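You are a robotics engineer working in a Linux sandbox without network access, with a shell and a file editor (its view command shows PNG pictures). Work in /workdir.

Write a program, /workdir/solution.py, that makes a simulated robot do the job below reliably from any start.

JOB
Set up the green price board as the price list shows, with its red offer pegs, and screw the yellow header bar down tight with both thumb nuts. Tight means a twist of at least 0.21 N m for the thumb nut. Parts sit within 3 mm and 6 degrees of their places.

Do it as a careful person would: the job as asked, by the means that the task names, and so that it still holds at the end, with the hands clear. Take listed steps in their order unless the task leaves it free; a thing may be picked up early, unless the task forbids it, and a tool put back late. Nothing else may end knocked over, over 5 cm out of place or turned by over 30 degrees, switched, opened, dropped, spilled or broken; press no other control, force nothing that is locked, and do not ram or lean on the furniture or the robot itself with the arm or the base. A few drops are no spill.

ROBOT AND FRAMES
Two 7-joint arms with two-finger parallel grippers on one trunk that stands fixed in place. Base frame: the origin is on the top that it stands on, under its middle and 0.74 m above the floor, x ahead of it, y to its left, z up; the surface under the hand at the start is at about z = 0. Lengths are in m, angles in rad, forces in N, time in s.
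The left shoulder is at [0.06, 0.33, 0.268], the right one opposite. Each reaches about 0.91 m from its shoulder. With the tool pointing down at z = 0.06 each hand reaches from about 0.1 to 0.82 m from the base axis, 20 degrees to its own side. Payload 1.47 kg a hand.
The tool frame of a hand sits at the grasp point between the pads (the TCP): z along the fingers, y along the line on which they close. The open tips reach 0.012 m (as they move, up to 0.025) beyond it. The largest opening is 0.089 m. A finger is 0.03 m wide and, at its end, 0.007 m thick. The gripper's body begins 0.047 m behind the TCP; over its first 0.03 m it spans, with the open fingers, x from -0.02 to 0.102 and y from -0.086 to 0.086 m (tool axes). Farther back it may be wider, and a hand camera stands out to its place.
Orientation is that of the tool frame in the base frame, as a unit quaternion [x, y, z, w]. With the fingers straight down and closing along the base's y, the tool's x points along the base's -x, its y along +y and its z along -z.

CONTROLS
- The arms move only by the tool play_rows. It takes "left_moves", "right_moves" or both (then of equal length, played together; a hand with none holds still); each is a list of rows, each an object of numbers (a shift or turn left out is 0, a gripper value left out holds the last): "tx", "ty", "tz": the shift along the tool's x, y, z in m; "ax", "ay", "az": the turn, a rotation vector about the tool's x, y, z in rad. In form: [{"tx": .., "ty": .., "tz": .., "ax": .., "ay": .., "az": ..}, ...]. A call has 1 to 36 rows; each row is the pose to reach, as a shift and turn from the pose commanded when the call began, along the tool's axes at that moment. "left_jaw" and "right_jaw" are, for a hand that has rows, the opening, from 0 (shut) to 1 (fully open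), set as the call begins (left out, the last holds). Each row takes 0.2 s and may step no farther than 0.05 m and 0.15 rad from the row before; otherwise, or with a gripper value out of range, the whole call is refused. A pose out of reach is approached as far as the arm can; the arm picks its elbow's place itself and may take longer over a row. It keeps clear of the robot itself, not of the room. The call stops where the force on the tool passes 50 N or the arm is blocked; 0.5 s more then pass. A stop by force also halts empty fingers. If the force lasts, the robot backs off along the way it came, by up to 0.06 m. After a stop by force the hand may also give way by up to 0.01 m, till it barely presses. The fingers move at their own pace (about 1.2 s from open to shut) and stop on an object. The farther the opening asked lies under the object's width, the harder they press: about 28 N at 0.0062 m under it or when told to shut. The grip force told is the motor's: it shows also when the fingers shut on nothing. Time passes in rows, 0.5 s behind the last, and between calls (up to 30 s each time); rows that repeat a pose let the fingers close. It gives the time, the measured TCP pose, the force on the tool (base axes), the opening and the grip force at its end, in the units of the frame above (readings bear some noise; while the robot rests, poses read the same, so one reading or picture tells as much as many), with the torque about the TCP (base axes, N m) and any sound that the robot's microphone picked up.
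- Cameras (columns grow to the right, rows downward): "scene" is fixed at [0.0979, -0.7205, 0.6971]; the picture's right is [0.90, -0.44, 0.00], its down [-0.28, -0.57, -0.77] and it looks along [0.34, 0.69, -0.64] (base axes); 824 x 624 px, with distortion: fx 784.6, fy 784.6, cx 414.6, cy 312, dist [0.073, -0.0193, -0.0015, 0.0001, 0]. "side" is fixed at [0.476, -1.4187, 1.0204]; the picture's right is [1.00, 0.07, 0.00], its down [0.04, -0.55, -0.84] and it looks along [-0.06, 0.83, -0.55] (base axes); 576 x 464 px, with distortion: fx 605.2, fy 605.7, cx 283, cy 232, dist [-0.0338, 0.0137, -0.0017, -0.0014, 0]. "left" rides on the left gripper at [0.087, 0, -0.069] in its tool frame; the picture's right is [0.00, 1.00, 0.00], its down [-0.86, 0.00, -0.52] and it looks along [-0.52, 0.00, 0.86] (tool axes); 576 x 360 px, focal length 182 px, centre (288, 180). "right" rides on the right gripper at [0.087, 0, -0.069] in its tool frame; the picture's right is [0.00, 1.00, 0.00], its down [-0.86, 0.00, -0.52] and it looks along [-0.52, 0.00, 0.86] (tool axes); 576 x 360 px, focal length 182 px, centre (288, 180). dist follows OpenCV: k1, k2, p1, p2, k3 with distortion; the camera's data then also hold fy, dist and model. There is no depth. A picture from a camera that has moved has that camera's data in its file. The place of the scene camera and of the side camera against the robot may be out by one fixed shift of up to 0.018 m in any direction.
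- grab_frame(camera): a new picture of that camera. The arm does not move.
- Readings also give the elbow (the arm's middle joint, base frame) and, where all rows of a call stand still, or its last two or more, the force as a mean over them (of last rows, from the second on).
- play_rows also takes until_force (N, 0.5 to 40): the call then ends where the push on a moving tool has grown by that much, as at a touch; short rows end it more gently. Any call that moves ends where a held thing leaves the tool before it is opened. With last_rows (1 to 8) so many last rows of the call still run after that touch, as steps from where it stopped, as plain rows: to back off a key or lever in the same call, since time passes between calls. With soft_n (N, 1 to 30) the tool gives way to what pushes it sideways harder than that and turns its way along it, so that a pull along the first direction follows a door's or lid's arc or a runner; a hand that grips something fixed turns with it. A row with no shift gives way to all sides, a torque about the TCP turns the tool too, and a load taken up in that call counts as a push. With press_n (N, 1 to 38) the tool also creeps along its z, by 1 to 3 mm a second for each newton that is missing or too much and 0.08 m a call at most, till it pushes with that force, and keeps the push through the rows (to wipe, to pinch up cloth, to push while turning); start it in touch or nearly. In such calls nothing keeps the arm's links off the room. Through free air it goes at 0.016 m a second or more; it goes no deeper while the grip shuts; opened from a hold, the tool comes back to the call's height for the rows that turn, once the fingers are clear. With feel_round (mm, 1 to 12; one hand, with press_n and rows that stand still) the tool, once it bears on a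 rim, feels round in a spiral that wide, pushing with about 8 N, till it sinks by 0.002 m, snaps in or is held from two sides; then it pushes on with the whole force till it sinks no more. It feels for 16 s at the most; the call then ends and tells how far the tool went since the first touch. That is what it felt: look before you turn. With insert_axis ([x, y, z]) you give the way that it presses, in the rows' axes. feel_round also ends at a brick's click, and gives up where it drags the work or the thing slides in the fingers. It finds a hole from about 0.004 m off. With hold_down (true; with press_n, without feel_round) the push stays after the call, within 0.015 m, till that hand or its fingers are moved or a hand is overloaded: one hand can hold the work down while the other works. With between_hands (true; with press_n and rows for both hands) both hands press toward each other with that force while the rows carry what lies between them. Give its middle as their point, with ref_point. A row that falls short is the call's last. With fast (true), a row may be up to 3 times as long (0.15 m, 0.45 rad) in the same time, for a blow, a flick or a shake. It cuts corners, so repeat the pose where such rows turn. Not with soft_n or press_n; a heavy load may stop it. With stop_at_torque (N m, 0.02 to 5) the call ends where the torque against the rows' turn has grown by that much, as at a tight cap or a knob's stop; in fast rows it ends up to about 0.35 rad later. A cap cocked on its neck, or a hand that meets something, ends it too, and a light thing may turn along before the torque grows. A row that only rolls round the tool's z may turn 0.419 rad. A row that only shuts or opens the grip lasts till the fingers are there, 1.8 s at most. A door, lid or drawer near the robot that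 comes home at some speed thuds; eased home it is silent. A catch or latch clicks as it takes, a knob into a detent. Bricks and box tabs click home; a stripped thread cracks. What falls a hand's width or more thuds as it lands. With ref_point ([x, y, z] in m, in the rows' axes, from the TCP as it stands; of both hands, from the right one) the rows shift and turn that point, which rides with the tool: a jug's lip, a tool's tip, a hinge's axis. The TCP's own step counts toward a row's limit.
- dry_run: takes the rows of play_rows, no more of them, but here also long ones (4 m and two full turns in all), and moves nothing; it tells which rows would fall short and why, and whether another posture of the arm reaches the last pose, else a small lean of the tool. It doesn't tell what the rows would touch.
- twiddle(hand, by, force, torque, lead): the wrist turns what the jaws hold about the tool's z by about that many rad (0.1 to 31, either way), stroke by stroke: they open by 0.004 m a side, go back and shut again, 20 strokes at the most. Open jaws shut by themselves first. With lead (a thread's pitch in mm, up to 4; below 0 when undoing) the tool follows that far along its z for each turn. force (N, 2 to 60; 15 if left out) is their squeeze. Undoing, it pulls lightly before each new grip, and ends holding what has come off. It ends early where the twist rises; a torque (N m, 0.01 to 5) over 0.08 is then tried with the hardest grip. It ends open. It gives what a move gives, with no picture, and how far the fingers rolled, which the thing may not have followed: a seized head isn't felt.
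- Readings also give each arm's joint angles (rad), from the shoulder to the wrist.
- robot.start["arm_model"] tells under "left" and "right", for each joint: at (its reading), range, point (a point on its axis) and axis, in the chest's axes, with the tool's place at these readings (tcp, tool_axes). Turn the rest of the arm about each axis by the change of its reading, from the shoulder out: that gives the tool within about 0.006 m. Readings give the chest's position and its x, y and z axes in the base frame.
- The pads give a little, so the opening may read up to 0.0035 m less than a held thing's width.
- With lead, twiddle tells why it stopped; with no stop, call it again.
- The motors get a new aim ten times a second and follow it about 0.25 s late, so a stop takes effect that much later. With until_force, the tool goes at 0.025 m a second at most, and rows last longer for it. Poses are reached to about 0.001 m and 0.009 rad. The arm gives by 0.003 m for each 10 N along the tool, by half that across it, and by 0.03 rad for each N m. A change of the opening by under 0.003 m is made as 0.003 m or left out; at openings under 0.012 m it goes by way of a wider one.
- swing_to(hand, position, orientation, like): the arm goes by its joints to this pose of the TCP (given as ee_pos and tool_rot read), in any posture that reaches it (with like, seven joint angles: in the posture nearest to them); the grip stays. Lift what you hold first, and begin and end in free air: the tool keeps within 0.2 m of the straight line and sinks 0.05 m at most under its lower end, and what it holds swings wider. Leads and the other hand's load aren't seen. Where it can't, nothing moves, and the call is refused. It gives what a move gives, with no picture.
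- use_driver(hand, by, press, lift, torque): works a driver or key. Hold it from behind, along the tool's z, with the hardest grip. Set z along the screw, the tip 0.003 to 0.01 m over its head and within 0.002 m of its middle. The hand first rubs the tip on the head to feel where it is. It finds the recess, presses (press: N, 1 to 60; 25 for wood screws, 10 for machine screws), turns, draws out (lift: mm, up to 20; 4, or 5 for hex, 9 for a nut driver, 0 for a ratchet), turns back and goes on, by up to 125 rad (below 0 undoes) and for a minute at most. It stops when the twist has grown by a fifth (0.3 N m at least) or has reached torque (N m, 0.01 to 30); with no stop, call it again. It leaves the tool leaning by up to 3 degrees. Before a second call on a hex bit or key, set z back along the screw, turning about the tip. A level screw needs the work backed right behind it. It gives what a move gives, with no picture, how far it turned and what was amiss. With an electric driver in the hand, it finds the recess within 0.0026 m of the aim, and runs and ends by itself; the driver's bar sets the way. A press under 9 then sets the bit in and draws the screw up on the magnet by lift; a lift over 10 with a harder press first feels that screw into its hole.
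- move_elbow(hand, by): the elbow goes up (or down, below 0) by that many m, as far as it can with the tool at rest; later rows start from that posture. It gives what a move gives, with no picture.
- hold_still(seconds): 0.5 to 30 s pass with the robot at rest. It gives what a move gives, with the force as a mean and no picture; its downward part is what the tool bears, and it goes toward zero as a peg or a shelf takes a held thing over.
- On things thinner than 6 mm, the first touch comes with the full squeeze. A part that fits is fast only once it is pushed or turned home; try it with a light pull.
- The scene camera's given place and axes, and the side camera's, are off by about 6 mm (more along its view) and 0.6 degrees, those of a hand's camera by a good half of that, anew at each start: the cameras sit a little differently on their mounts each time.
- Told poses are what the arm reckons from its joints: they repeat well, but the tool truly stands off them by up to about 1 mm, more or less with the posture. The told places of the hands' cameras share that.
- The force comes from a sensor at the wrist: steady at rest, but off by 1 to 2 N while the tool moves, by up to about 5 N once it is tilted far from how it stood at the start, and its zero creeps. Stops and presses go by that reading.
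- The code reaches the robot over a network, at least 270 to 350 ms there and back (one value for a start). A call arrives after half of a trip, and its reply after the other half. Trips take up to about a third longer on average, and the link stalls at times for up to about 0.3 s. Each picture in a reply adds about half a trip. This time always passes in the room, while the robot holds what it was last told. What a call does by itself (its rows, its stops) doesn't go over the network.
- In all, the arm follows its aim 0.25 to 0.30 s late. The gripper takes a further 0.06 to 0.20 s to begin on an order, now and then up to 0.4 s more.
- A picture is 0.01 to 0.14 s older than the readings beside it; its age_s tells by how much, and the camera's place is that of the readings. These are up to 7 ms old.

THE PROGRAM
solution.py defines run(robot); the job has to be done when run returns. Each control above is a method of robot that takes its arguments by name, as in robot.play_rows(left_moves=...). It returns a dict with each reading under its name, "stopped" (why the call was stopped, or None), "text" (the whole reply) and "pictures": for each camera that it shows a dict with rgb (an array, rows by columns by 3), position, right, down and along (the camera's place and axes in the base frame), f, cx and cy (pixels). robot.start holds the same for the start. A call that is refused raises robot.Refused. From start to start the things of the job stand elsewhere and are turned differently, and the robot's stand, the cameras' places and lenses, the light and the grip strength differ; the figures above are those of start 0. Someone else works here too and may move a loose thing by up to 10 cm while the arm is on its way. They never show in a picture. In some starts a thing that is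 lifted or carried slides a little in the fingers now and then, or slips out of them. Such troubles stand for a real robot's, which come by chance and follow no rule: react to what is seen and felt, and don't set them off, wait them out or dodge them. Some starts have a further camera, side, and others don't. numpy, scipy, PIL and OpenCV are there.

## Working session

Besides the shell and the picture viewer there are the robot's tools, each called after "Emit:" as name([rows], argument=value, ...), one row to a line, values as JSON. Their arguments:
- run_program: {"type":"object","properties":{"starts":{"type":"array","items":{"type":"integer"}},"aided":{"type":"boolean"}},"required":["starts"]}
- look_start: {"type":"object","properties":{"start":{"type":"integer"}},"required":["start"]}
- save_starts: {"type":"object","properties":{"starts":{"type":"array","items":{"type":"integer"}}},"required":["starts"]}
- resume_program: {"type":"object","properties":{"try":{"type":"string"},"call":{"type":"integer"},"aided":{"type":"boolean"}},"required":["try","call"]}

Start 0 reads:
clock: 0.0
left_ee_pos: [0.382, 0.261, 0.314]
left_tool_rot: [-0.001, 1.0, 0.0, 0.0]
left_force: [0.0, 0.0, 0.0]
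left_ft_torque: [0.0, 0.0, 0.0]
left_opening: 0.0887
left_finger_force: 0.1
left_joint angles: [0.597, -0.541, -0.297, 2.269, -0.154, 1.395, -2.773]
left_elbow: [-0.0208, 0.4029, 0.545]
right_ee_pos: [0.4473, -0.1195, 0.2704]
right_tool_rot: [0.001, 1.0, 0.001, 0.0]
right_force: [0.0, 0.0, 0.0]
right_ft_torque: [0.0, 0.0, 0.0]
right_opening: 0.0887
right_finger_force: 0.0
right_joint angles: [0.634, -0.122, -0.129, 2.051, -0.016, 1.21, -2.63]
right_elbow: [0.0767, -0.3259, 0.5648]
chest position: [0.0001, 0.0, 0.2681]
chest axes: [[1.0, 0.0, 0.0], [0.0, 1.0, 0.0], [0.0, 0.0, 1.0]]
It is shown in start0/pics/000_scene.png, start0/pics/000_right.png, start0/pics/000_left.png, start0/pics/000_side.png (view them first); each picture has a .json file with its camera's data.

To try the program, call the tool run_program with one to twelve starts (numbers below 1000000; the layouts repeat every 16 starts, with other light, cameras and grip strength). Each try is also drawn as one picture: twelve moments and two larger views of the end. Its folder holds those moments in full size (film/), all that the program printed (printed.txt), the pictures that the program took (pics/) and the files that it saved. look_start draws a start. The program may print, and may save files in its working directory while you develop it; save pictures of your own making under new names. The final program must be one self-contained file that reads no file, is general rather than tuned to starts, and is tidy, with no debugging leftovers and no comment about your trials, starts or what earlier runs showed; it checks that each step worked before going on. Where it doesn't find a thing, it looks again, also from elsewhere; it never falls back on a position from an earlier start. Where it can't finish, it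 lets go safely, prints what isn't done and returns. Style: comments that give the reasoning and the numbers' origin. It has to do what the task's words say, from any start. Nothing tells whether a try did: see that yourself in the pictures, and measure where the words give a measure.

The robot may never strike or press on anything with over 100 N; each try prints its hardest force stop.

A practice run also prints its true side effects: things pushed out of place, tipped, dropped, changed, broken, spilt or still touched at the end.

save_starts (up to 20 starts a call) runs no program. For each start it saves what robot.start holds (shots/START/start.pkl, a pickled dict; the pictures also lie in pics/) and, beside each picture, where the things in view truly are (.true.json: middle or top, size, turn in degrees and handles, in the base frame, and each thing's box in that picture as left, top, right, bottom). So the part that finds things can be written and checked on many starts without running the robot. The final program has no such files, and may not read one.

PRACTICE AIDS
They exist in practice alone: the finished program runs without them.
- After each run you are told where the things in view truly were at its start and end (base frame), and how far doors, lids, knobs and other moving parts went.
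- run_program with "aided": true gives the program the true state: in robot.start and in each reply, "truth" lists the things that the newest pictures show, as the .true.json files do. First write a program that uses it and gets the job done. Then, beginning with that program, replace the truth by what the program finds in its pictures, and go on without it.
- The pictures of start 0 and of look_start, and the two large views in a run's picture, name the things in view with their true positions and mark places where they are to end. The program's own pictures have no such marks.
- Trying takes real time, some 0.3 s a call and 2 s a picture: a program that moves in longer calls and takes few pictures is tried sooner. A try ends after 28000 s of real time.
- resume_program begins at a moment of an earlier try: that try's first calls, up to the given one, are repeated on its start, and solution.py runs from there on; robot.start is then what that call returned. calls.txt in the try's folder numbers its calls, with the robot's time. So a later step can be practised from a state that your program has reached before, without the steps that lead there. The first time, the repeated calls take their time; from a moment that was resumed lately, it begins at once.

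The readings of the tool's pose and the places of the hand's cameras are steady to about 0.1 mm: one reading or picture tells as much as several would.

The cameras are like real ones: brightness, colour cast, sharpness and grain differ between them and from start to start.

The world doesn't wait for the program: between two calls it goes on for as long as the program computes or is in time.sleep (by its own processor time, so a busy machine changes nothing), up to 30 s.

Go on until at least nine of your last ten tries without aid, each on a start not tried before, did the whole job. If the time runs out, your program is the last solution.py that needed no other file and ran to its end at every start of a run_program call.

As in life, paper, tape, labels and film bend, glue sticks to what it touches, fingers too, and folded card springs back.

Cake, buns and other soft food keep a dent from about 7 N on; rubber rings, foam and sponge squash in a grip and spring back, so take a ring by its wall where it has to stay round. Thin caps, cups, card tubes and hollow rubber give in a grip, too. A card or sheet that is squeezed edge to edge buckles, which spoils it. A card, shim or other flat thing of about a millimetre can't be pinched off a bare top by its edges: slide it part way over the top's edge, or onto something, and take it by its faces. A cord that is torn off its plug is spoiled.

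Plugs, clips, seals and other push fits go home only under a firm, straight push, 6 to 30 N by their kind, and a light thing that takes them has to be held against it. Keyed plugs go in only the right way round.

```bash
cd /workdir && ls -laR . | head -50 && cat start0/pics/*.json | head -150; nproc; free -g; python3 -V; pip list 2>/dev/null
```

```text
.:
total 16
drwxr-xr-x  4 agent agent 4096 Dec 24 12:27 .
drwxr-xr-x 22 root  root  4096 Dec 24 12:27 ..
drwxr-xr-x  2 agent agent 4096 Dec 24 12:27 pics
drwxr-xr-x  3 agent agent 4096 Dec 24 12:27 start0

./pics:
total 8
drwxr-xr-x 2 agent agent 4096 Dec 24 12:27 .
drwxr-xr-x 4 agent agent 4096 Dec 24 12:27 ..

./start0:
total 12
drwxr-xr-x 3 agent agent 4096 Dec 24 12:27 .
drwxr-xr-x 4 agent agent 4096 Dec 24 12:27 ..
drwxr-xr-x 2 agent agent 4096 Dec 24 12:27 pics

./start0/pics:
total 1668
drwxr-xr-x 2 agent agent   4096 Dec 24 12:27 .
drwxr-xr-x 3 agent agent   4096 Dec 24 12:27 ..
-rw-r--r-- 1 agent agent    193 Jan  1  1970 000_left.json
-rw-r--r-- 1 agent agent 312729 Jan  1  1970 000_left.png
-rw-r--r-- 1 agent agent    197 Jan  1  1970 000_right.json
-rw-r--r-- 1 agent agent 332535 Jan  1  1970 000_right.png
-rw-r--r-- 1 agent agent    276 Jan  1  1970 000_scene.json
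-rw-r--r-- 1 agent agent 646910 Jan  1  1970 000_scene.png
-rw-r--r-- 1 agent agent    276 Jan  1  1970 000_side.json
-rw-r--r-- 1 agent agent 383708 Jan  1  1970 000_side.png
{"position": [0.2946, 0.2618, 0.3833], "right": [-0.0006, 1.0, -0.0005], "down": [0.856, 0.0008, 0.517], "along": [0.517, -0.0001, -0.856], "f": 181.9, "cx": 288.0, "cy": 180.0, "age_s": 0.045}{"position": [0.3597, -0.1186, 0.3396], "right": [0.0014, 1.0, 0.0007], "down": [0.8562, -0.0015, 0.5168], "along": [0.5168, -0.0002, -0.8562], "f": 181.9, "cx": 288.0, "cy": 180.0, "age_s": 0.027}{"position": [0.0979, -0.7205, 0.6971], "right": [0.8962, -0.4437, 0.0], "down": [-0.2819, -0.5695, -0.7721], "along": [0.3426, 0.692, -0.6355], "f": 784.6, "cx": 414.6, "cy": 312.0, "fy": 784.6, "dist": [0.073, -0.0193, -0.0015, 0.0001, 0], "model": "radial", "age_s": 0.033}{"position": [0.476, -1.4187, 1.0204], "right": [0.9975, 0.0706, 0.0], "down": [0.0387, -0.5477, -0.8358], "along": [-0.059, 0.8337, -0.5491], "f": 605.2, "cx": 283.0, "cy": 232.0, "fy": 605.7, "dist": [-0.0338, 0.0137, -0.0017, -0.0014, 0], "model": "radial", "age_s": 0.024}2
               total        used        free      shared  buff/cache   available
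Mem:               3           0           3           0           0           3
Swap:              0           0           0
Python 3.13.15
```

View /workdir/start0/pics/000_scene.png

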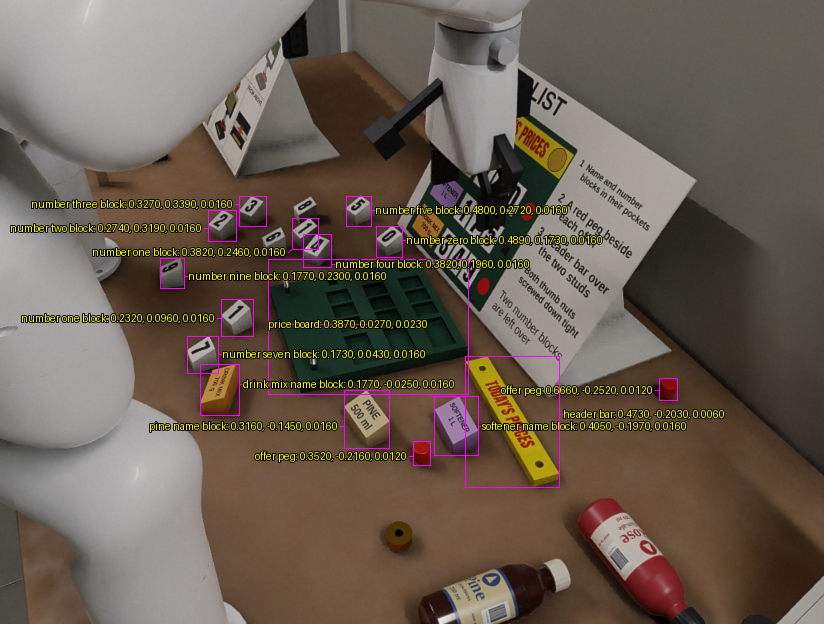

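View /workdir/start0/pics/000_right.png

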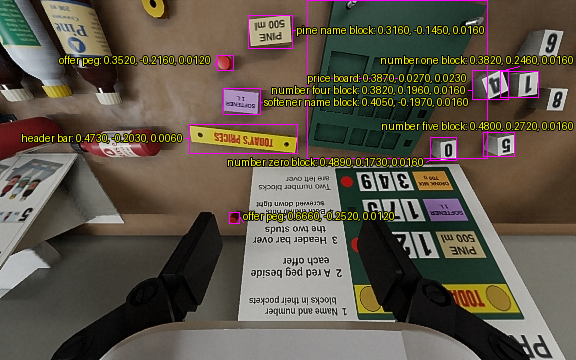

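View /workdir/start0/pics/000_left.png

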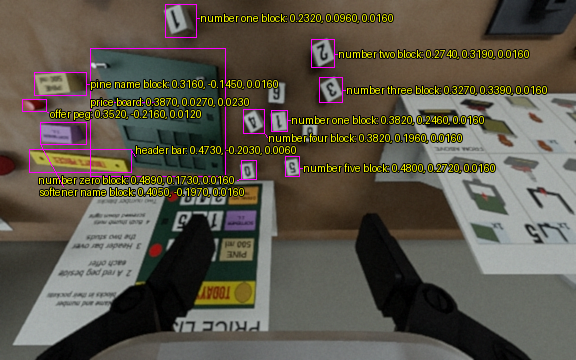

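View /workdir/start0/pics/000_side.png

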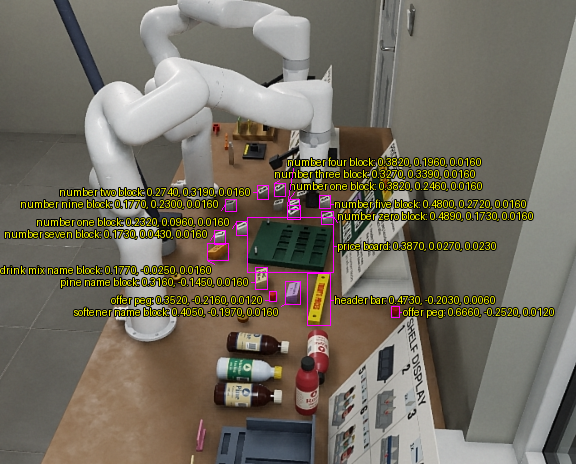

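Emit:
save_starts(starts=[0,1,2,3,4,5,6,7,8,9,10,11,12,13,14,15])

```text
shots/0: start.pkl, pics/000_scene.true.json, pics/000_right.true.json, pics/000_left.true.json, pics/000_side.true.json
shots/1: start.pkl, pics/000_scene.true.json, pics/000_right.true.json, pics/000_left.true.json, pics/000_side.true.json
shots/2: start.pkl, pics/000_scene.true.json, pics/000_right.true.json, pics/000_left.true.json, pics/000_side.true.json
shots/3: start.pkl, pics/000_scene.true.json, pics/000_right.true.json, pics/000_left.true.json, pics/000_side.true.json
shots/4: start.pkl, pics/000_scene.true.json, pics/000_right.true.json, pics/000_left.true.json, pics/000_side.true.json
shots/5: start.pkl, pics/000_scene.true.json, pics/000_right.true.json, pics/000_left.true.json, pics/000_side.true.json
shots/6: start.pkl, pics/000_scene.true.json, pics/000_right.true.json, pics/000_left.true.json, pics/000_side.true.json
shots/7: start.pkl, pics/000_scene.true.json, pics/000_right.true.json, pics/000_left.true.json, pics/000_side.true.json
shots/8: start.pkl, pics/000_scene.true.json, pics/000_right.true.json, pics/000_left.true.json, pics/000_side.true.json
shots/9: start.pkl, pics/000_scene.true.json, pics/000_right.true.json, pics/000_left.true.json, pics/000_side.true.json
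shots/10: start.pkl, pics/000_scene.true.json, pics/000_right.true.json, pics/000_left.true.json, pics/000_side.true.json
shots/11: start.pkl, pics/000_scene.true.json, pics/000_right.true.json, pics/000_left.true.json, pics/000_side.true.json
shots/12: start.pkl, pics/000_scene.true.json, pics/000_right.true.json, pics/000_left.true.json, pics/000_side.true.json
shots/13: start.pkl, pics/000_scene.true.json, pics/000_right.true.json, pics/000_left.true.json, pics/000_side.true.json
shots/14: start.pkl, pics/000_scene.true.json, pics/000_right.true.json, pics/000_left.true.json, pics/000_side.true.json
shots/15: start.pkl, pics/000_scene.true.json, pics/000_right.true.json, pics/000_left.true.json, pics/000_side.true.json
```

```bash
cd /workdir && ls -R shots | head -40; python3 -c "
import cv2, numpy, scipy, PIL; print(cv2.__version__, numpy.__version__, scipy.__version__, PIL.__version__)"; python3 -c "help('modules')" 2>/dev/null | head -100; which gcc g++ cc; fc-list | head
```

```text
shots:
0
1
10
11
12
13
14
15
2
3
4
5
6
7
8
9

shots/0:
pics
start.pkl

shots/0/pics:
000_left.json
000_left.png
000_left.true.json
000_right.json
000_right.png
000_right.true.json
000_scene.json
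000_scene.png
000_scene.true.json
000_side.json
000_side.png
000_side.true.json

shots/1:
pics
start.pkl

4.12.0 2.3.5 1.16.1 12.3.0

Please wait a moment while I gather a list of all available modules...

OpenGL              _stat               fcntl               readline
PIL                 _statistics         filecmp             reprlib
__future__          _string             fileinput           resource
__hello__           _strptime           fnmatch             rlcompleter
__phello__          _struct             fractions           robot_link
_abc                _suggestions        fsspec              runpy
_aix_support        _symtable           ftplib              sched
_android_support    _sysconfig          functools           scipy
_apple_support      _sysconfigdata__linux_x86_64-linux-gnu gc                  secrets
_ast                _testbuffer         genericpath         select
_asyncio            _testcapi           getopt              selectors
_bisect             _testclinic         getpass             shelve
_blake2             _testclinic_limited gettext             shlex
_bz2                _testexternalinspection glfw                shutil
_codecs             _testimportmultiple glob                signal
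_codecs_cn          _testinternalcapi   graphlib            site
_codecs_hk          _testlimitedcapi    grp                 smtplib
_codecs_iso2022     _testmultiphase     gzip                socket
_codecs_jp          _testsinglephase    hashlib             socketserver
_codecs_kr          _thread             heapq               sqlite3
_codecs_tw          _threading_local    hmac                sre_compile
_collections        _tokenize           html                sre_constants
_collections_abc    _tracemalloc        http                sre_parse
_colorize           _typing             idlelib             ssl
_compat_pickle      _uuid               imaplib             stat
_compression        _warnings           importlib           statistics
_contextvars        _weakref            importlib_resources string
_csv                _weakrefset         inspect             stringprep
_ctypes             _xxtestfuzz         io                  struct
_ctypes_test        _zoneinfo           ipaddress           subprocess
_curses             abc                 itertools           symtable
_curses_panel       absl                json                sys
_datetime           antigravity         keyword             sysconfig
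_dbm                argparse            linecache           syslog
_decimal            array               locale              tabnanny
_elementtree        ast                 logging             tarfile
_functools          asyncio             lzma                tempfile
_gdbm               atexit              mailbox             termios
_hashlib            base64              marshal             test
_heapq              bdb                 math                textwrap
_imp                binascii            mimetypes           this
_interpchannels     bisect              mmap                threading
_interpqueues       builtins            modulefinder        time
_interpreters       bz2                 mujoco              timeit
_io                 cProfile            multiprocessing     tkinter
_ios_support        calendar            netrc               token
_json               cmath               ntpath              tokenize
_locale             cmd                 nturl2path          tomllib
_lsprof             code                numbers             trace
_lzma               codecs              numpy               traceback
_markupbase         codeop              opcode              tracemalloc
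_md5                collections         operator            tty
_multibytecodec     colorsys            optparse            turtle
_multiprocessing    compileall          os                  turtledemo
_opcode             concurrent          pathlib             types
_opcode_metadata    configparser        pdb                 typing
_operator           contextlib          pickle              typing_extensions
_osx_support        contextvars         pickletools         unicodedata
_pickle             copy                pkgutil             unittest
_posixshmem         copyreg             platform            urllib
_posixsubprocess    csv                 plistlib            uuid
_py_abc             ctypes              poplib              venv
_pydatetime         curses              posix               warnings
_pydecimal          cv2                 posixpath           wave
_pyio               dataclasses         pprint              weakref
_pylong             datetime            profile             webbrowser
_pyrepl             dbm                 pstats              wsgiref
_queue              decimal             pty                 xml
_random             difflib             pwd                 xmlrpc
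_sha1               dis                 py_compile          xxlimited
_sha2               doctest             pyclbr              xxlimited_35
_sha3               email               pydoc               xxsubtype
_signal             encodings           pydoc_data          zipapp
_sitebuiltins       ensurepip           pyexpat             zipfile
_socket             enum                queue               zipimport
_sqlite3            errno               quopri              zipp
_sre                etils               random              zlib
_ssl                faulthandler        re                  zoneinfo

Enter any module name to get more help.  Or, type "modules spam" to search
for modules whose name or summary contain the string "spam".
which: no gcc in (/usr/local/sbin:/usr/local/bin:/usr/sbin:/usr/bin:/sbin:/bin)
which: no g++ in (/usr/local/sbin:/usr/local/bin:/usr/sbin:/usr/bin:/sbin:/bin)
which: no cc in (/usr/local/sbin:/usr/local/bin:/usr/sbin:/usr/bin:/sbin:/bin)
bash: fc-list: command not found
```

```bash
cd /workdir && cat shots/0/pics/000_scene.true.json; echo; python3 -c "
import pickle
d=pickle.load(open('shots/0/start.pkl','rb'))
for k,v in d.items():
    if k=='pictures':
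        for c,p in v.items(): print(c,{a:(b if a!='rgb' else b.shape) for a,b in p.items()})
    else: print(k,repr(v))
"
```

```text
{"time_s": 0.0, "things": [{"name": "price board", "centre": [0.387, 0.027, 0.023], "size": [0.2, 0.218, 0.045], "yaw": 83.0, "tilt": 0, "foot_top_z": [0.0, 0.045], "box": [268, 259, 468, 394]}, {"name": "pine name block", "centre": [0.316, -0.145, 0.016], "size": [0.056, 0.03, 0.032], "yaw": -86.0, "tilt": 0, "foot_top_z": [0.0, 0.032], "box": [344, 390, 389, 448]}, {"name": "number one block", "centre": [0.382, 0.246, 0.016], "size": [0.026, 0.03, 0.032], "yaw": -82.0, "tilt": 0, "foot_top_z": [0.0, 0.032], "box": [292, 218, 318, 249]}, {"name": "number two block", "centre": [0.274, 0.319, 0.016], "size": [0.026, 0.03, 0.032], "yaw": -67.0, "tilt": 0, "foot_top_z": [0.0, 0.032], "box": [208, 210, 236, 241]}, {"name": "number zero block", "centre": [0.489, 0.173, 0.016], "size": [0.026, 0.03, 0.032], "yaw": -80.0, "tilt": 0, "foot_top_z": [0.0, 0.032], "box": [376, 226, 402, 257]}, {"name": "offer peg", "centre": [0.666, -0.252, 0.012], "size": [0.019, 0.019, 0.024], "yaw": -72.0, "tilt": 0, "foot_top_z": [0.0, 0.024], "box": [659, 378, 677, 400]}, {"name": "softener name block", "centre": [0.405, -0.197, 0.016], "size": [0.056, 0.03, 0.032], "yaw": -96.0, "tilt": 0, "foot_top_z": [0.0, 0.032], "box": [434, 396, 478, 455]}, {"name": "number one block", "centre": [0.232, 0.096, 0.016], "size": [0.026, 0.03, 0.032], "yaw": -74.0, "tilt": 0, "foot_top_z": [0.0, 0.032], "box": [221, 299, 253, 336]}, {"name": "number seven block", "centre": [0.173, 0.043, 0.016], "size": [0.026, 0.03, 0.032], "yaw": -89.0, "tilt": 0, "foot_top_z": [0.0, 0.032], "box": [187, 336, 218, 373]}, {"name": "number five block", "centre": [0.48, 0.272, 0.016], "size":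 [0.026, 0.03, 0.032], "yaw": -77.0, "tilt": 0, "foot_top_z": [0.0, 0.032], "box": [346, 196, 371, 226]}, {"name": "drink mix name block", "centre": [0.177, -0.025, 0.016], "size": [0.056, 0.03, 0.032], "yaw": -119.0, "tilt": 0, "foot_top_z": [0.0, 0.032], "box": [200, 364, 239, 415]}, {"name": "number three block", "centre": [0.327, 0.339, 0.016], "size": [0.026, 0.03, 0.032], "yaw": -61.0, "tilt": 0, "foot_top_z": [0.0, 0.032], "box": [239, 196, 266, 226]}, {"name": "number four block", "centre": [0.382, 0.196, 0.016], "size": [0.026, 0.03, 0.032], "yaw": -62.0, "tilt": 0, "foot_top_z": [0.0, 0.032], "box": [303, 234, 331, 267]}, {"name": "number nine block", "centre": [0.177, 0.23, 0.016], "size": [0.026, 0.03, 0.032], "yaw": -103.0, "tilt": 0, "foot_top_z": [0.0, 0.032], "box": [160, 258, 184, 288]}, {"name": "offer peg", "centre": [0.352, -0.216, 0.012], "size": [0.019, 0.019, 0.024], "yaw": -132.0, "tilt": 0, "foot_top_z": [0.0, 0.024], "box": [413, 441, 430, 465]}, {"name": "header bar", "centre": [0.473, -0.203, 0.006], "size": [0.196, 0.03, 0.012], "yaw": -97.0, "tilt": 0, "foot_top_z": [0.0, 0.012], "box": [465, 356, 559, 487]}]}
stopped None
text 'clock: 0.0\nleft_ee_pos: [0.382, 0.261, 0.314]\nleft_tool_rot: [-0.001, 1.0, 0.0, 0.0]\nleft_force: [0.0, 0.0, 0.0]\nleft_ft_torque: [0.0, 0.0, 0.0]\nleft_opening: 0.0887\nleft_finger_force: 0.1\nleft_joint angles: [0.597, -0.541, -0.297, 2.269, -0.154, 1.395, -2.773]\nleft_elbow: [-0.0208, 0.4029, 0.545]\nright_ee_pos: [0.4473, -0.1195, 0.2704]\nright_tool_rot: [0.001, 1.0, 0.001, 0.0]\nright_force: [0.0, 0.0, 0.0]\nright_ft_torque: [0.0, 0.0, 0.0]\nright_opening: 0.0887\nright_finger_force: 0.0\nright_joint angles: [0.634, -0.122, -0.129, 2.051, -0.016, 1.21, -2.63]\nright_elbow: [0.0767, -0.3259, 0.5648]\nchest position: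 [0.0001, 0.0, 0.2681]\nchest axes: [[1.0, 0.0, 0.0], [0.0, 1.0, 0.0], [0.0, 0.0, 1.0]]'
clock 0.0
left_ee_pos [0.382, 0.261, 0.314]
left_tool_rot [-0.001, 1.0, 0.0, 0.0]
left_force [0.0, 0.0, 0.0]
left_ft_torque [0.0, 0.0, 0.0]
left_opening 0.0887
left_finger_force 0.1
left_joint angles [0.597, -0.541, -0.297, 2.269, -0.154, 1.395, -2.773]
left_elbow [-0.0208, 0.4029, 0.545]
right_ee_pos [0.4473, -0.1195, 0.2704]
right_tool_rot [0.001, 1.0, 0.001, 0.0]
right_force [0.0, 0.0, 0.0]
right_ft_torque [0.0, 0.0, 0.0]
right_opening 0.0887
right_finger_force 0.0
right_joint angles [0.634, -0.122, -0.129, 2.051, -0.016, 1.21, -2.63]
right_elbow [0.0767, -0.3259, 0.5648]
chest position [0.0001, 0.0, 0.2681]
chest axes [[1.0, 0.0, 0.0], [0.0, 1.0, 0.0], [0.0, 0.0, 1.0]]
scene {'position': array([ 0.0979, -0.7205,  0.6971]), 'right': array([ 0.8962, -0.4437,  0.    ]), 'down': array([-0.2819, -0.5695, -0.7721]), 'along': array([ 0.3426,  0.692 , -0.6355]), 'f': 784.6, 'cx': 414.6, 'cy': 312.0, 'fy': 784.6, 'dist': array([ 0.073 , -0.0193, -0.0015,  0.0001,  0.    ]), 'model': 'radial', 'age_s': 0.033, 'rgb': (624, 824, 3)}
right {'position': array([ 0.3597, -0.1186,  0.3396]), 'right': array([1.4e-03, 1.0e+00, 7.0e-04]), 'down': array([ 0.8562, -0.0015,  0.5168]), 'along': array([ 5.168e-01, -2.000e-04, -8.562e-01]), 'f': 181.9, 'cx': 288.0, 'cy': 180.0, 'age_s': 0.027, 'rgb': (360, 576, 3)}
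left {'position': array([0.2946, 0.2618, 0.3833]), 'right': array([-6.e-04,  1.e+00, -5.e-04]), 'down': array([8.56e-01, 8.00e-04, 5.17e-01]), 'along': array([ 5.17e-01, -1.00e-04, -8.56e-01]), 'f': 181.9, 'cx': 288.0, 'cy': 180.0, 'age_s': 0.045, 'rgb': (360, 576, 3)}
side {'position': array([ 0.476 , -1.4187,  1.0204]), 'right': array([0.9975, 0.0706, 0.    ]), 'down': array([ 0.0387, -0.5477, -0.8358]), 'along': array([-0.059 ,  0.8337, -0.5491]), 'f': 605.2, 'cx': 283.0, 'cy': 232.0, 'fy': 605.7, 'dist': array([-0.0338,  0.0137, -0.0017, -0.0014,  0.    ]), 'model': 'radial', 'age_s': 0.024, 'rgb': (464, 576, 3)}
arm_model {'left': {'at': [0.59743, -0.54105, -0.29758, 2.26928, -0.15394, 1.39539, -2.77333], 'range': [[-3.05433, 3.05433], [-2.02458, 2.05949], [-3.05433, 3.05433], [-0.05236, 3.15905], [-3.05433, 3.05433], [-1.65806, 3.10669], [-3.05433, 3.05433]], 'point': [[0.06, 0.33, 0.0], [0.06, 0.33, 0.0], [-0.0648, 0.4149, 0.2512], [-0.0205, 0.4034, 0.277], [0.3109, 0.2886, 0.2928], [0.3109, 0.2886, 0.2928], [0.3819, 0.2613, 0.1959]], 'axis': [[0.0, 0.0, -1.0], [0.5625, 0.8268, 0.0], [0.4258, -0.2897, -0.8572], [0.33, 0.9318, -0.151], [-0.919, 0.3537, 0.174], [0.3592, 0.9333, 0.0], [-0.0005, 0.0002, 1.0]], 'slides': [False, False, False, False, False, False, False], 'tcp': [0.382, 0.2612, 0.0461], 'tool_axes': [[-1.0, -0.0009, -0.0005], [-0.0009, 1.0, -0.0002], [0.0005, -0.0002, -1.0]]}, 'right': {'at': [0.63355, -0.12182, -0.12933, 2.05146, -0.01588, 1.21039, -2.62969], 'range': [[-3.05433, 3.05433], [-2.02458, 2.05949], [-3.05433, 3.05433], [-0.05236, 3.15905], [-3.05433, 3.05433], [-1.65806, 3.10669], [-3.05433, 3.05433]], 'point': [[0.06, -0.33, 0.0], [0.06, -0.33, 0.0], [0.0313, -0.3511, 0.2909], [0.077, -0.3259, 0.2972], [0.381, -0.157, 0.2491], [0.381, -0.157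, 0.2491], [0.4473, -0.1197, 0.1521]], 'axis': [[0.0, 0.0, 1.0], [-0.592, 0.806, 0.0], [-0.0979, -0.0719, 0.9926], [-0.4838, 0.875, 0.0157], [0.8164, 0.4577, -0.3522], [-0.4888, 0.8724, 0.0008], [0.0001, 0.001, -1.0]], 'slides': [False, False, False, False, False, False, False], 'tcp': [0.4473, -0.1196, 0.0023], 'tool_axes': [[-1.0, 0.0012, -0.0001], [0.0012, 1.0, 0.001], [0.0001, 0.001, -1.0]]}}
```

View /workdir/shots/0/pics/000_scene.png

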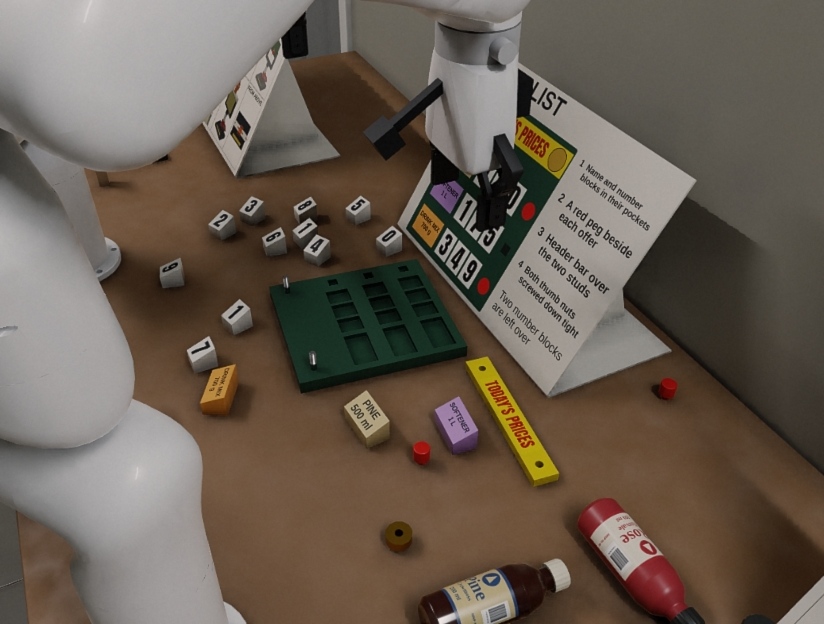

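```bash
cd /workdir && mkdir -p dev view && cat > dev/sheet.py <<'E'
import sys,cv2,numpy as np
def sheet(paths,out,cols=2,scale=1.0,label=True):
    ims=[cv2.imread(p) if isinstance(p,str) else p for p in paths]
    ims=[cv2.resize(i,None,fx=scale,fy=scale,interpolation=cv2.INTER_CUBIC if scale>1 else cv2.INTER_AREA) for i in ims]
    h=max(i.shape[0] for i in ims);w=max(i.shape[1] for i in ims)
    rows=(len(ims)+cols-1)//cols
    S=np.zeros((rows*h,cols*w,3),np.uint8)
    for k,i in enumerate(ims):
        i=i.copy()
        if label and isinstance(paths[k],str): cv2.putText(i,paths[k][-40:],(3,14),0,0.45,(0,255,255),1)
        S[k//cols*h:k//cols*h+i.shape[0],k%cols*w:k%cols*w+i.shape[1]]=i
    cv2.imwrite(out,S)
if __name__=='__main__':
    sheet(sys.argv[4:],sys.argv[1],int(sys.argv[2]),float(sys.argv[3]))
E
python3 dev/sheet.py view/a.png 2 0.95 shots/{1,2,3,4}/pics/000_scene.png
python3 dev/sheet.py view/b.png 3 0.75 shots/{5,6,7,8,9,10}/pics/000_scene.png
python3 dev/sheet.py view/c.png 3 0.75 shots/{11,12,13,14,15}/pics/000_scene.png
python3 - <<'E'
import json,glob,pickle
for s in range(16):
    T={}
    for f in glob.glob(f'shots/{s}/pics/*.true.json'):
        for t in json.load(open(f))['things']:
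            T[(t['name'],tuple(t['centre']))]=t
    d=pickle.load(open(f'shots/{s}/start.pkl','rb'))
    print(s,d['left_ee_pos'],d['right_ee_pos'],d['chest position'],list(d['pictures']))
    print('   ','; '.join(f"{k[0].replace(' block','').replace('number ','')} {k[1][0]:.2f},{k[1][1]:.2f} {t['yaw']:.0f}" for k,t in sorted(T.items())))
E
```

```text
0 [0.382, 0.261, 0.314] [0.4473, -0.1195, 0.2704] [0.0001, 0.0, 0.2681] ['scene', 'right', 'left', 'side']
    drink mix name 0.18,-0.03 -119; header bar 0.47,-0.20 -97; five 0.48,0.27 -77; four 0.38,0.20 -62; nine 0.18,0.23 -103; one 0.23,0.10 -74; one 0.38,0.25 -82; seven 0.17,0.04 -89; three 0.33,0.34 -61; two 0.27,0.32 -67; zero 0.49,0.17 -80; offer peg 0.35,-0.22 -132; offer peg 0.67,-0.25 -72; pine name 0.32,-0.14 -86; price board 0.39,0.03 83; softener name 0.41,-0.20 -96
1 [0.4184, 0.4468, 0.3372] [0.3897, 0.0349, 0.3215] [0.0, 0.0001, 0.268] ['scene', 'right', 'left', 'side']
    drink mix name 0.19,0.08 -64; header bar 0.53,-0.14 -20; five 0.48,0.44 -65; four 0.42,0.33 -89; nine 0.17,0.39 -79; one 0.35,0.33 -68; one 0.39,0.40 -74; seven 0.15,0.22 -74; three 0.34,0.48 -88; two 0.19,0.44 -57; zero 0.48,0.35 -95; offer peg 0.17,0.17 113; offer peg 0.27,-0.06 0; pine name 0.33,-0.01 -98; price board 0.35,0.19 -90; softener name 0.47,0.01 -68
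2 [0.4068, 0.2203, 0.2881] [0.4422, -0.1356, 0.2867] [-0.0001, -0.0, 0.2679] ['scene', 'right', 'left', 'side']
    drink mix name 0.20,-0.07 -51; header bar 0.62,-0.28 -8; five 0.50,0.24 -97; four 0.33,0.18 -96; nine 0.28,0.24 -114; one 0.25,0.11 -81; one 0.42,0.26 -72; seven 0.22,0.05 -119; three 0.34,0.35 -78; two 0.16,0.22 -99; zero 0.45,0.17 -99; offer peg 0.24,-0.01 75; offer peg 0.30,-0.26 -156; pine name 0.33,-0.17 -87; price board 0.40,0.01 -171; softener name 0.42,-0.17 -126
3 [0.4017, 0.2299, 0.2744] [0.3853, -0.0711, 0.304] [-0.0, -0.0, 0.2681] ['scene', 'right', 'left', 'side']
    drink mix name 0.20,-0.16 -108; header bar 0.48,-0.20 -90; five 0.48,0.16 -87; four 0.42,0.16 -109; nine 0.25,0.28 -112; one 0.33,0.17 -81; one 0.40,0.26 -56; seven 0.21,0.17 -87; three 0.46,0.22 -79; two 0.12,0.23 -47; zero 0.46,0.12 -100; offer peg 0.24,-0.26 -106; offer peg 0.41,-0.20 13; pine name 0.34,-0.15 -74; price board 0.26,0.01 -78; softener name 0.43,-0.13 -95
4 [0.3926, 0.2445, 0.3302] [0.4454, -0.1281, 0.2884] [0.0001, -0.0001, 0.2679] ['scene', 'right', 'left', 'side']
    drink mix name 0.17,-0.17 -89; header bar 0.43,-0.25 -94; five 0.44,0.20 -116; four 0.36,0.20 -93; nine 0.21,0.17 -108; one 0.27,0.17 -93; one 0.37,0.26 -76; seven 0.15,0.15 -96; three 0.30,0.30 -70; two 0.20,0.33 -103; zero 0.42,0.14 -110; offer peg 0.08,-0.02 33; offer peg 0.17,0.09 85; pine name 0.30,-0.20 -98; price board 0.31,-0.00 -89; softener name 0.36,-0.15 -86
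5 [0.4012, 0.2306, 0.2816] [0.3874, -0.0577, 0.3242] [0.0001, 0.0001, 0.2679] ['scene', 'right', 'left', 'side']
    drink mix name 0.21,-0.15 -105; header bar 0.34,-0.24 -179; five 0.51,0.24 -88; four 0.33,0.19 -115; nine 0.23,0.21 -71; one 0.20,0.06 -87; one 0.41,0.25 -104; seven 0.21,0.14 -106; three 0.33,0.31 -111; two 0.25,0.34 -123; zero 0.46,0.17 -80; offer peg 0.14,0.06 -169; offer peg 0.22,-0.34 178; pine name 0.32,-0.16 -91; price board 0.40,0.01 -89; softener name 0.42,-0.16 -75
6 [0.4002, 0.2324, 0.3031] [0.3712, -0.1248, 0.3204] [-0.0, 0.0002, 0.2679] ['scene', 'right', 'left', 'side']
    drink mix name 0.27,-0.13 -70; header bar 0.54,-0.28 -156; five 0.45,0.30 -78; four 0.43,0.18 -117; nine 0.23,0.25 -76; one 0.35,0.19 -76; one 0.41,0.25 -69; seven 0.21,0.17 -65; three 0.32,0.33 -127; two 0.17,0.26 -75; zero 0.48,0.19 -89; offer peg 0.21,-0.09 72; offer peg 0.26,-0.26 -47; pine name 0.33,-0.18 -105; price board 0.39,0.04 -87; softener name 0.41,-0.13 -106
7 [0.3709, 0.1247, 0.3246] [0.3582, -0.1588, 0.3286] [-0.0001, 0.0001, 0.2679] ['scene', 'right', 'left', 'side']
    drink mix name 0.25,-0.27 -58; header bar 0.54,-0.40 11; five 0.47,0.14 -95; four 0.37,0.07 -101; nine 0.18,0.12 -56; one 0.32,0.09 -82; one 0.42,0.14 -95; seven 0.22,0.07 -124; three 0.31,0.23 -104; two 0.15,0.18 -87; zero 0.47,0.09 -88; offer peg 0.24,-0.14 -38; offer peg 0.33,-0.33 61; pine name 0.33,-0.25 -82; price board 0.40,-0.09 -85; softener name 0.46,-0.25 -97
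8 [0.404, 0.2269, 0.3077] [0.4386, -0.1471, 0.2402] [0.0001, -0.0, 0.2681] ['scene', 'right', 'left', 'side']
    drink mix name 0.22,-0.17 -56; header bar 0.43,-0.24 -84; five 0.41,0.26 -100; four 0.35,0.18 -94; nine 0.14,0.13 -73; one 0.30,0.20 -88; one 0.35,0.23 -80; seven 0.13,0.04 -101; three 0.22,0.18 -73; two 0.31,0.35 -58; zero 0.40,0.17 -98; offer peg 0.07,-0.08 -153; offer peg 0.35,-0.22 -98; pine name 0.30,-0.15 -95; price board 0.29,0.02 5; softener name 0.44,-0.06 -84
9 [0.3902, 0.5074, 0.349] [0.4614, 0.031, 0.3036] [0.0, 0.0002, 0.2679] ['scene', 'right', 'left', 'side']
    drink mix name 0.22,-0.05 -89; header bar 0.50,0.07 91; five 0.49,0.39 -54; four 0.41,0.30 -83; nine 0.17,0.28 -111; one 0.32,0.28 -85; one 0.48,0.22 -95; seven 0.26,0.29 -124; three 0.35,0.43 -88; two 0.19,0.42 -104; zero 0.48,0.29 -85; offer peg 0.38,-0.17 -85; offer peg 0.45,0.12 -65; pine name 0.32,-0.06 -80; price board 0.29,0.13 -79; softener name 0.38,-0.06 -84
10 [0.3672, 0.1364, 0.3395] [0.4686, -0.2762, 0.2545] [-0.0, 0.0001, 0.268] ['scene', 'right', 'left', 'side']
    drink mix name 0.25,-0.27 -83; header bar 0.24,-0.40 -163; five 0.47,0.14 -80; four 0.40,0.10 -106; nine 0.25,0.18 -79; one 0.33,0.09 -100; one 0.40,0.16 -92; seven 0.15,-0.03 -109; three 0.34,0.23 -94; two 0.19,0.12 -116; zero 0.47,0.08 -77; offer peg 0.34,-0.29 169; offer peg 0.61,-0.30 4; pine name 0.34,-0.22 -77; price board 0.35,-0.06 -93; softener name 0.40,-0.26 -112
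11 [0.4246, 0.4573, 0.3272] [0.4549, 0.0863, 0.2811] [0.0, 0.0, 0.2679] ['scene', 'right', 'left', 'side']
    drink mix name 0.19,-0.06 -112; header bar 0.55,-0.18 -176; five 0.40,0.34 -105; four 0.35,0.29 -86; nine 0.25,0.27 -99; one 0.30,0.28 -101; one 0.34,0.35 -97; seven 0.18,0.28 -82; three 0.23,0.41 -128; two 0.15,0.37 -109; zero 0.41,0.29 -96; offer peg 0.11,-0.19 -165; offer peg 0.50,-0.11 136; pine name 0.27,-0.07 -102; price board 0.31,0.12 79; softener name 0.35,-0.10 -95
12 [0.4108, 0.213, 0.2974] [0.4535, -0.0945, 0.2644] [-0.0, -0.0001, 0.2679] ['scene', 'right', 'left', 'side']
    drink mix name 0.24,-0.14 -99; header bar 0.60,-0.29 -177; five 0.48,0.27 -78; four 0.41,0.15 -96; nine 0.24,0.23 -91; one 0.34,0.19 -80; one 0.42,0.23 -79; seven 0.21,0.16 -100; three 0.28,0.29 -98; two 0.18,0.22 -94; zero 0.46,0.19 -100; offer peg 0.12,-0.16 -165; offer peg 0.18,-0.27 -34; pine name 0.31,-0.15 -79; price board 0.35,0.02 93; softener name 0.45,-0.15 -71
13 [0.386, 0.4811, 0.3312] [0.4618, 0.028, 0.2876] [0.0, -0.0, 0.268] ['scene', 'right', 'left', 'side']
    drink mix name 0.18,0.07 -63; header bar 0.49,-0.07 -90; five 0.46,0.43 -94; four 0.41,0.32 -80; nine 0.24,0.38 -87; one 0.35,0.33 -73; one 0.39,0.40 -80; seven 0.28,0.33 -83; three 0.27,0.45 -122; two 0.17,0.33 -103; zero 0.47,0.34 -92; offer peg 0.09,-0.04 -27; offer peg 0.29,-0.10 -9; pine name 0.34,0.01 -69; price board 0.35,0.17 -6; softener name 0.42,-0.02 -102
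14 [0.4311, 0.2628, 0.2441] [0.364, -0.1441, 0.3426] [-0.0001, 0.0001, 0.268] ['scene', 'right', 'left', 'side']
    drink mix name 0.16,-0.06 -84; header bar 0.47,-0.25 -99; five 0.48,0.29 -72; four 0.37,0.18 -103; nine 0.20,0.11 -92; one 0.41,0.13 -100; one 0.42,0.24 -96; seven 0.31,0.18 -112; three 0.33,0.34 -96; two 0.26,0.35 -53; zero 0.46,0.19 -61; offer peg 0.10,-0.08 -146; offer peg 0.23,-0.15 163; pine name 0.34,-0.16 -101; price board 0.39,-0.01 -93; softener name 0.40,-0.20 -98
15 [0.418, 0.1995, 0.2668] [0.3828, -0.086, 0.3295] [-0.0, -0.0001, 0.2682] ['scene', 'right', 'left', 'side']
    drink mix name 0.18,-0.06 -83; header bar 0.48,-0.24 -92; five 0.50,0.24 -89; four 0.44,0.19 -113; nine 0.27,0.27 -115; one 0.32,0.18 -87; one 0.42,0.24 -80; seven 0.16,0.12 -102; three 0.34,0.34 -109; two 0.18,0.21 -93; zero 0.49,0.19 -103; offer peg 0.35,-0.23 84; offer peg 0.56,-0.31 171; pine name 0.35,-0.15 -80; price board 0.38,0.03 -170; softener name 0.42,-0.15 -115
```

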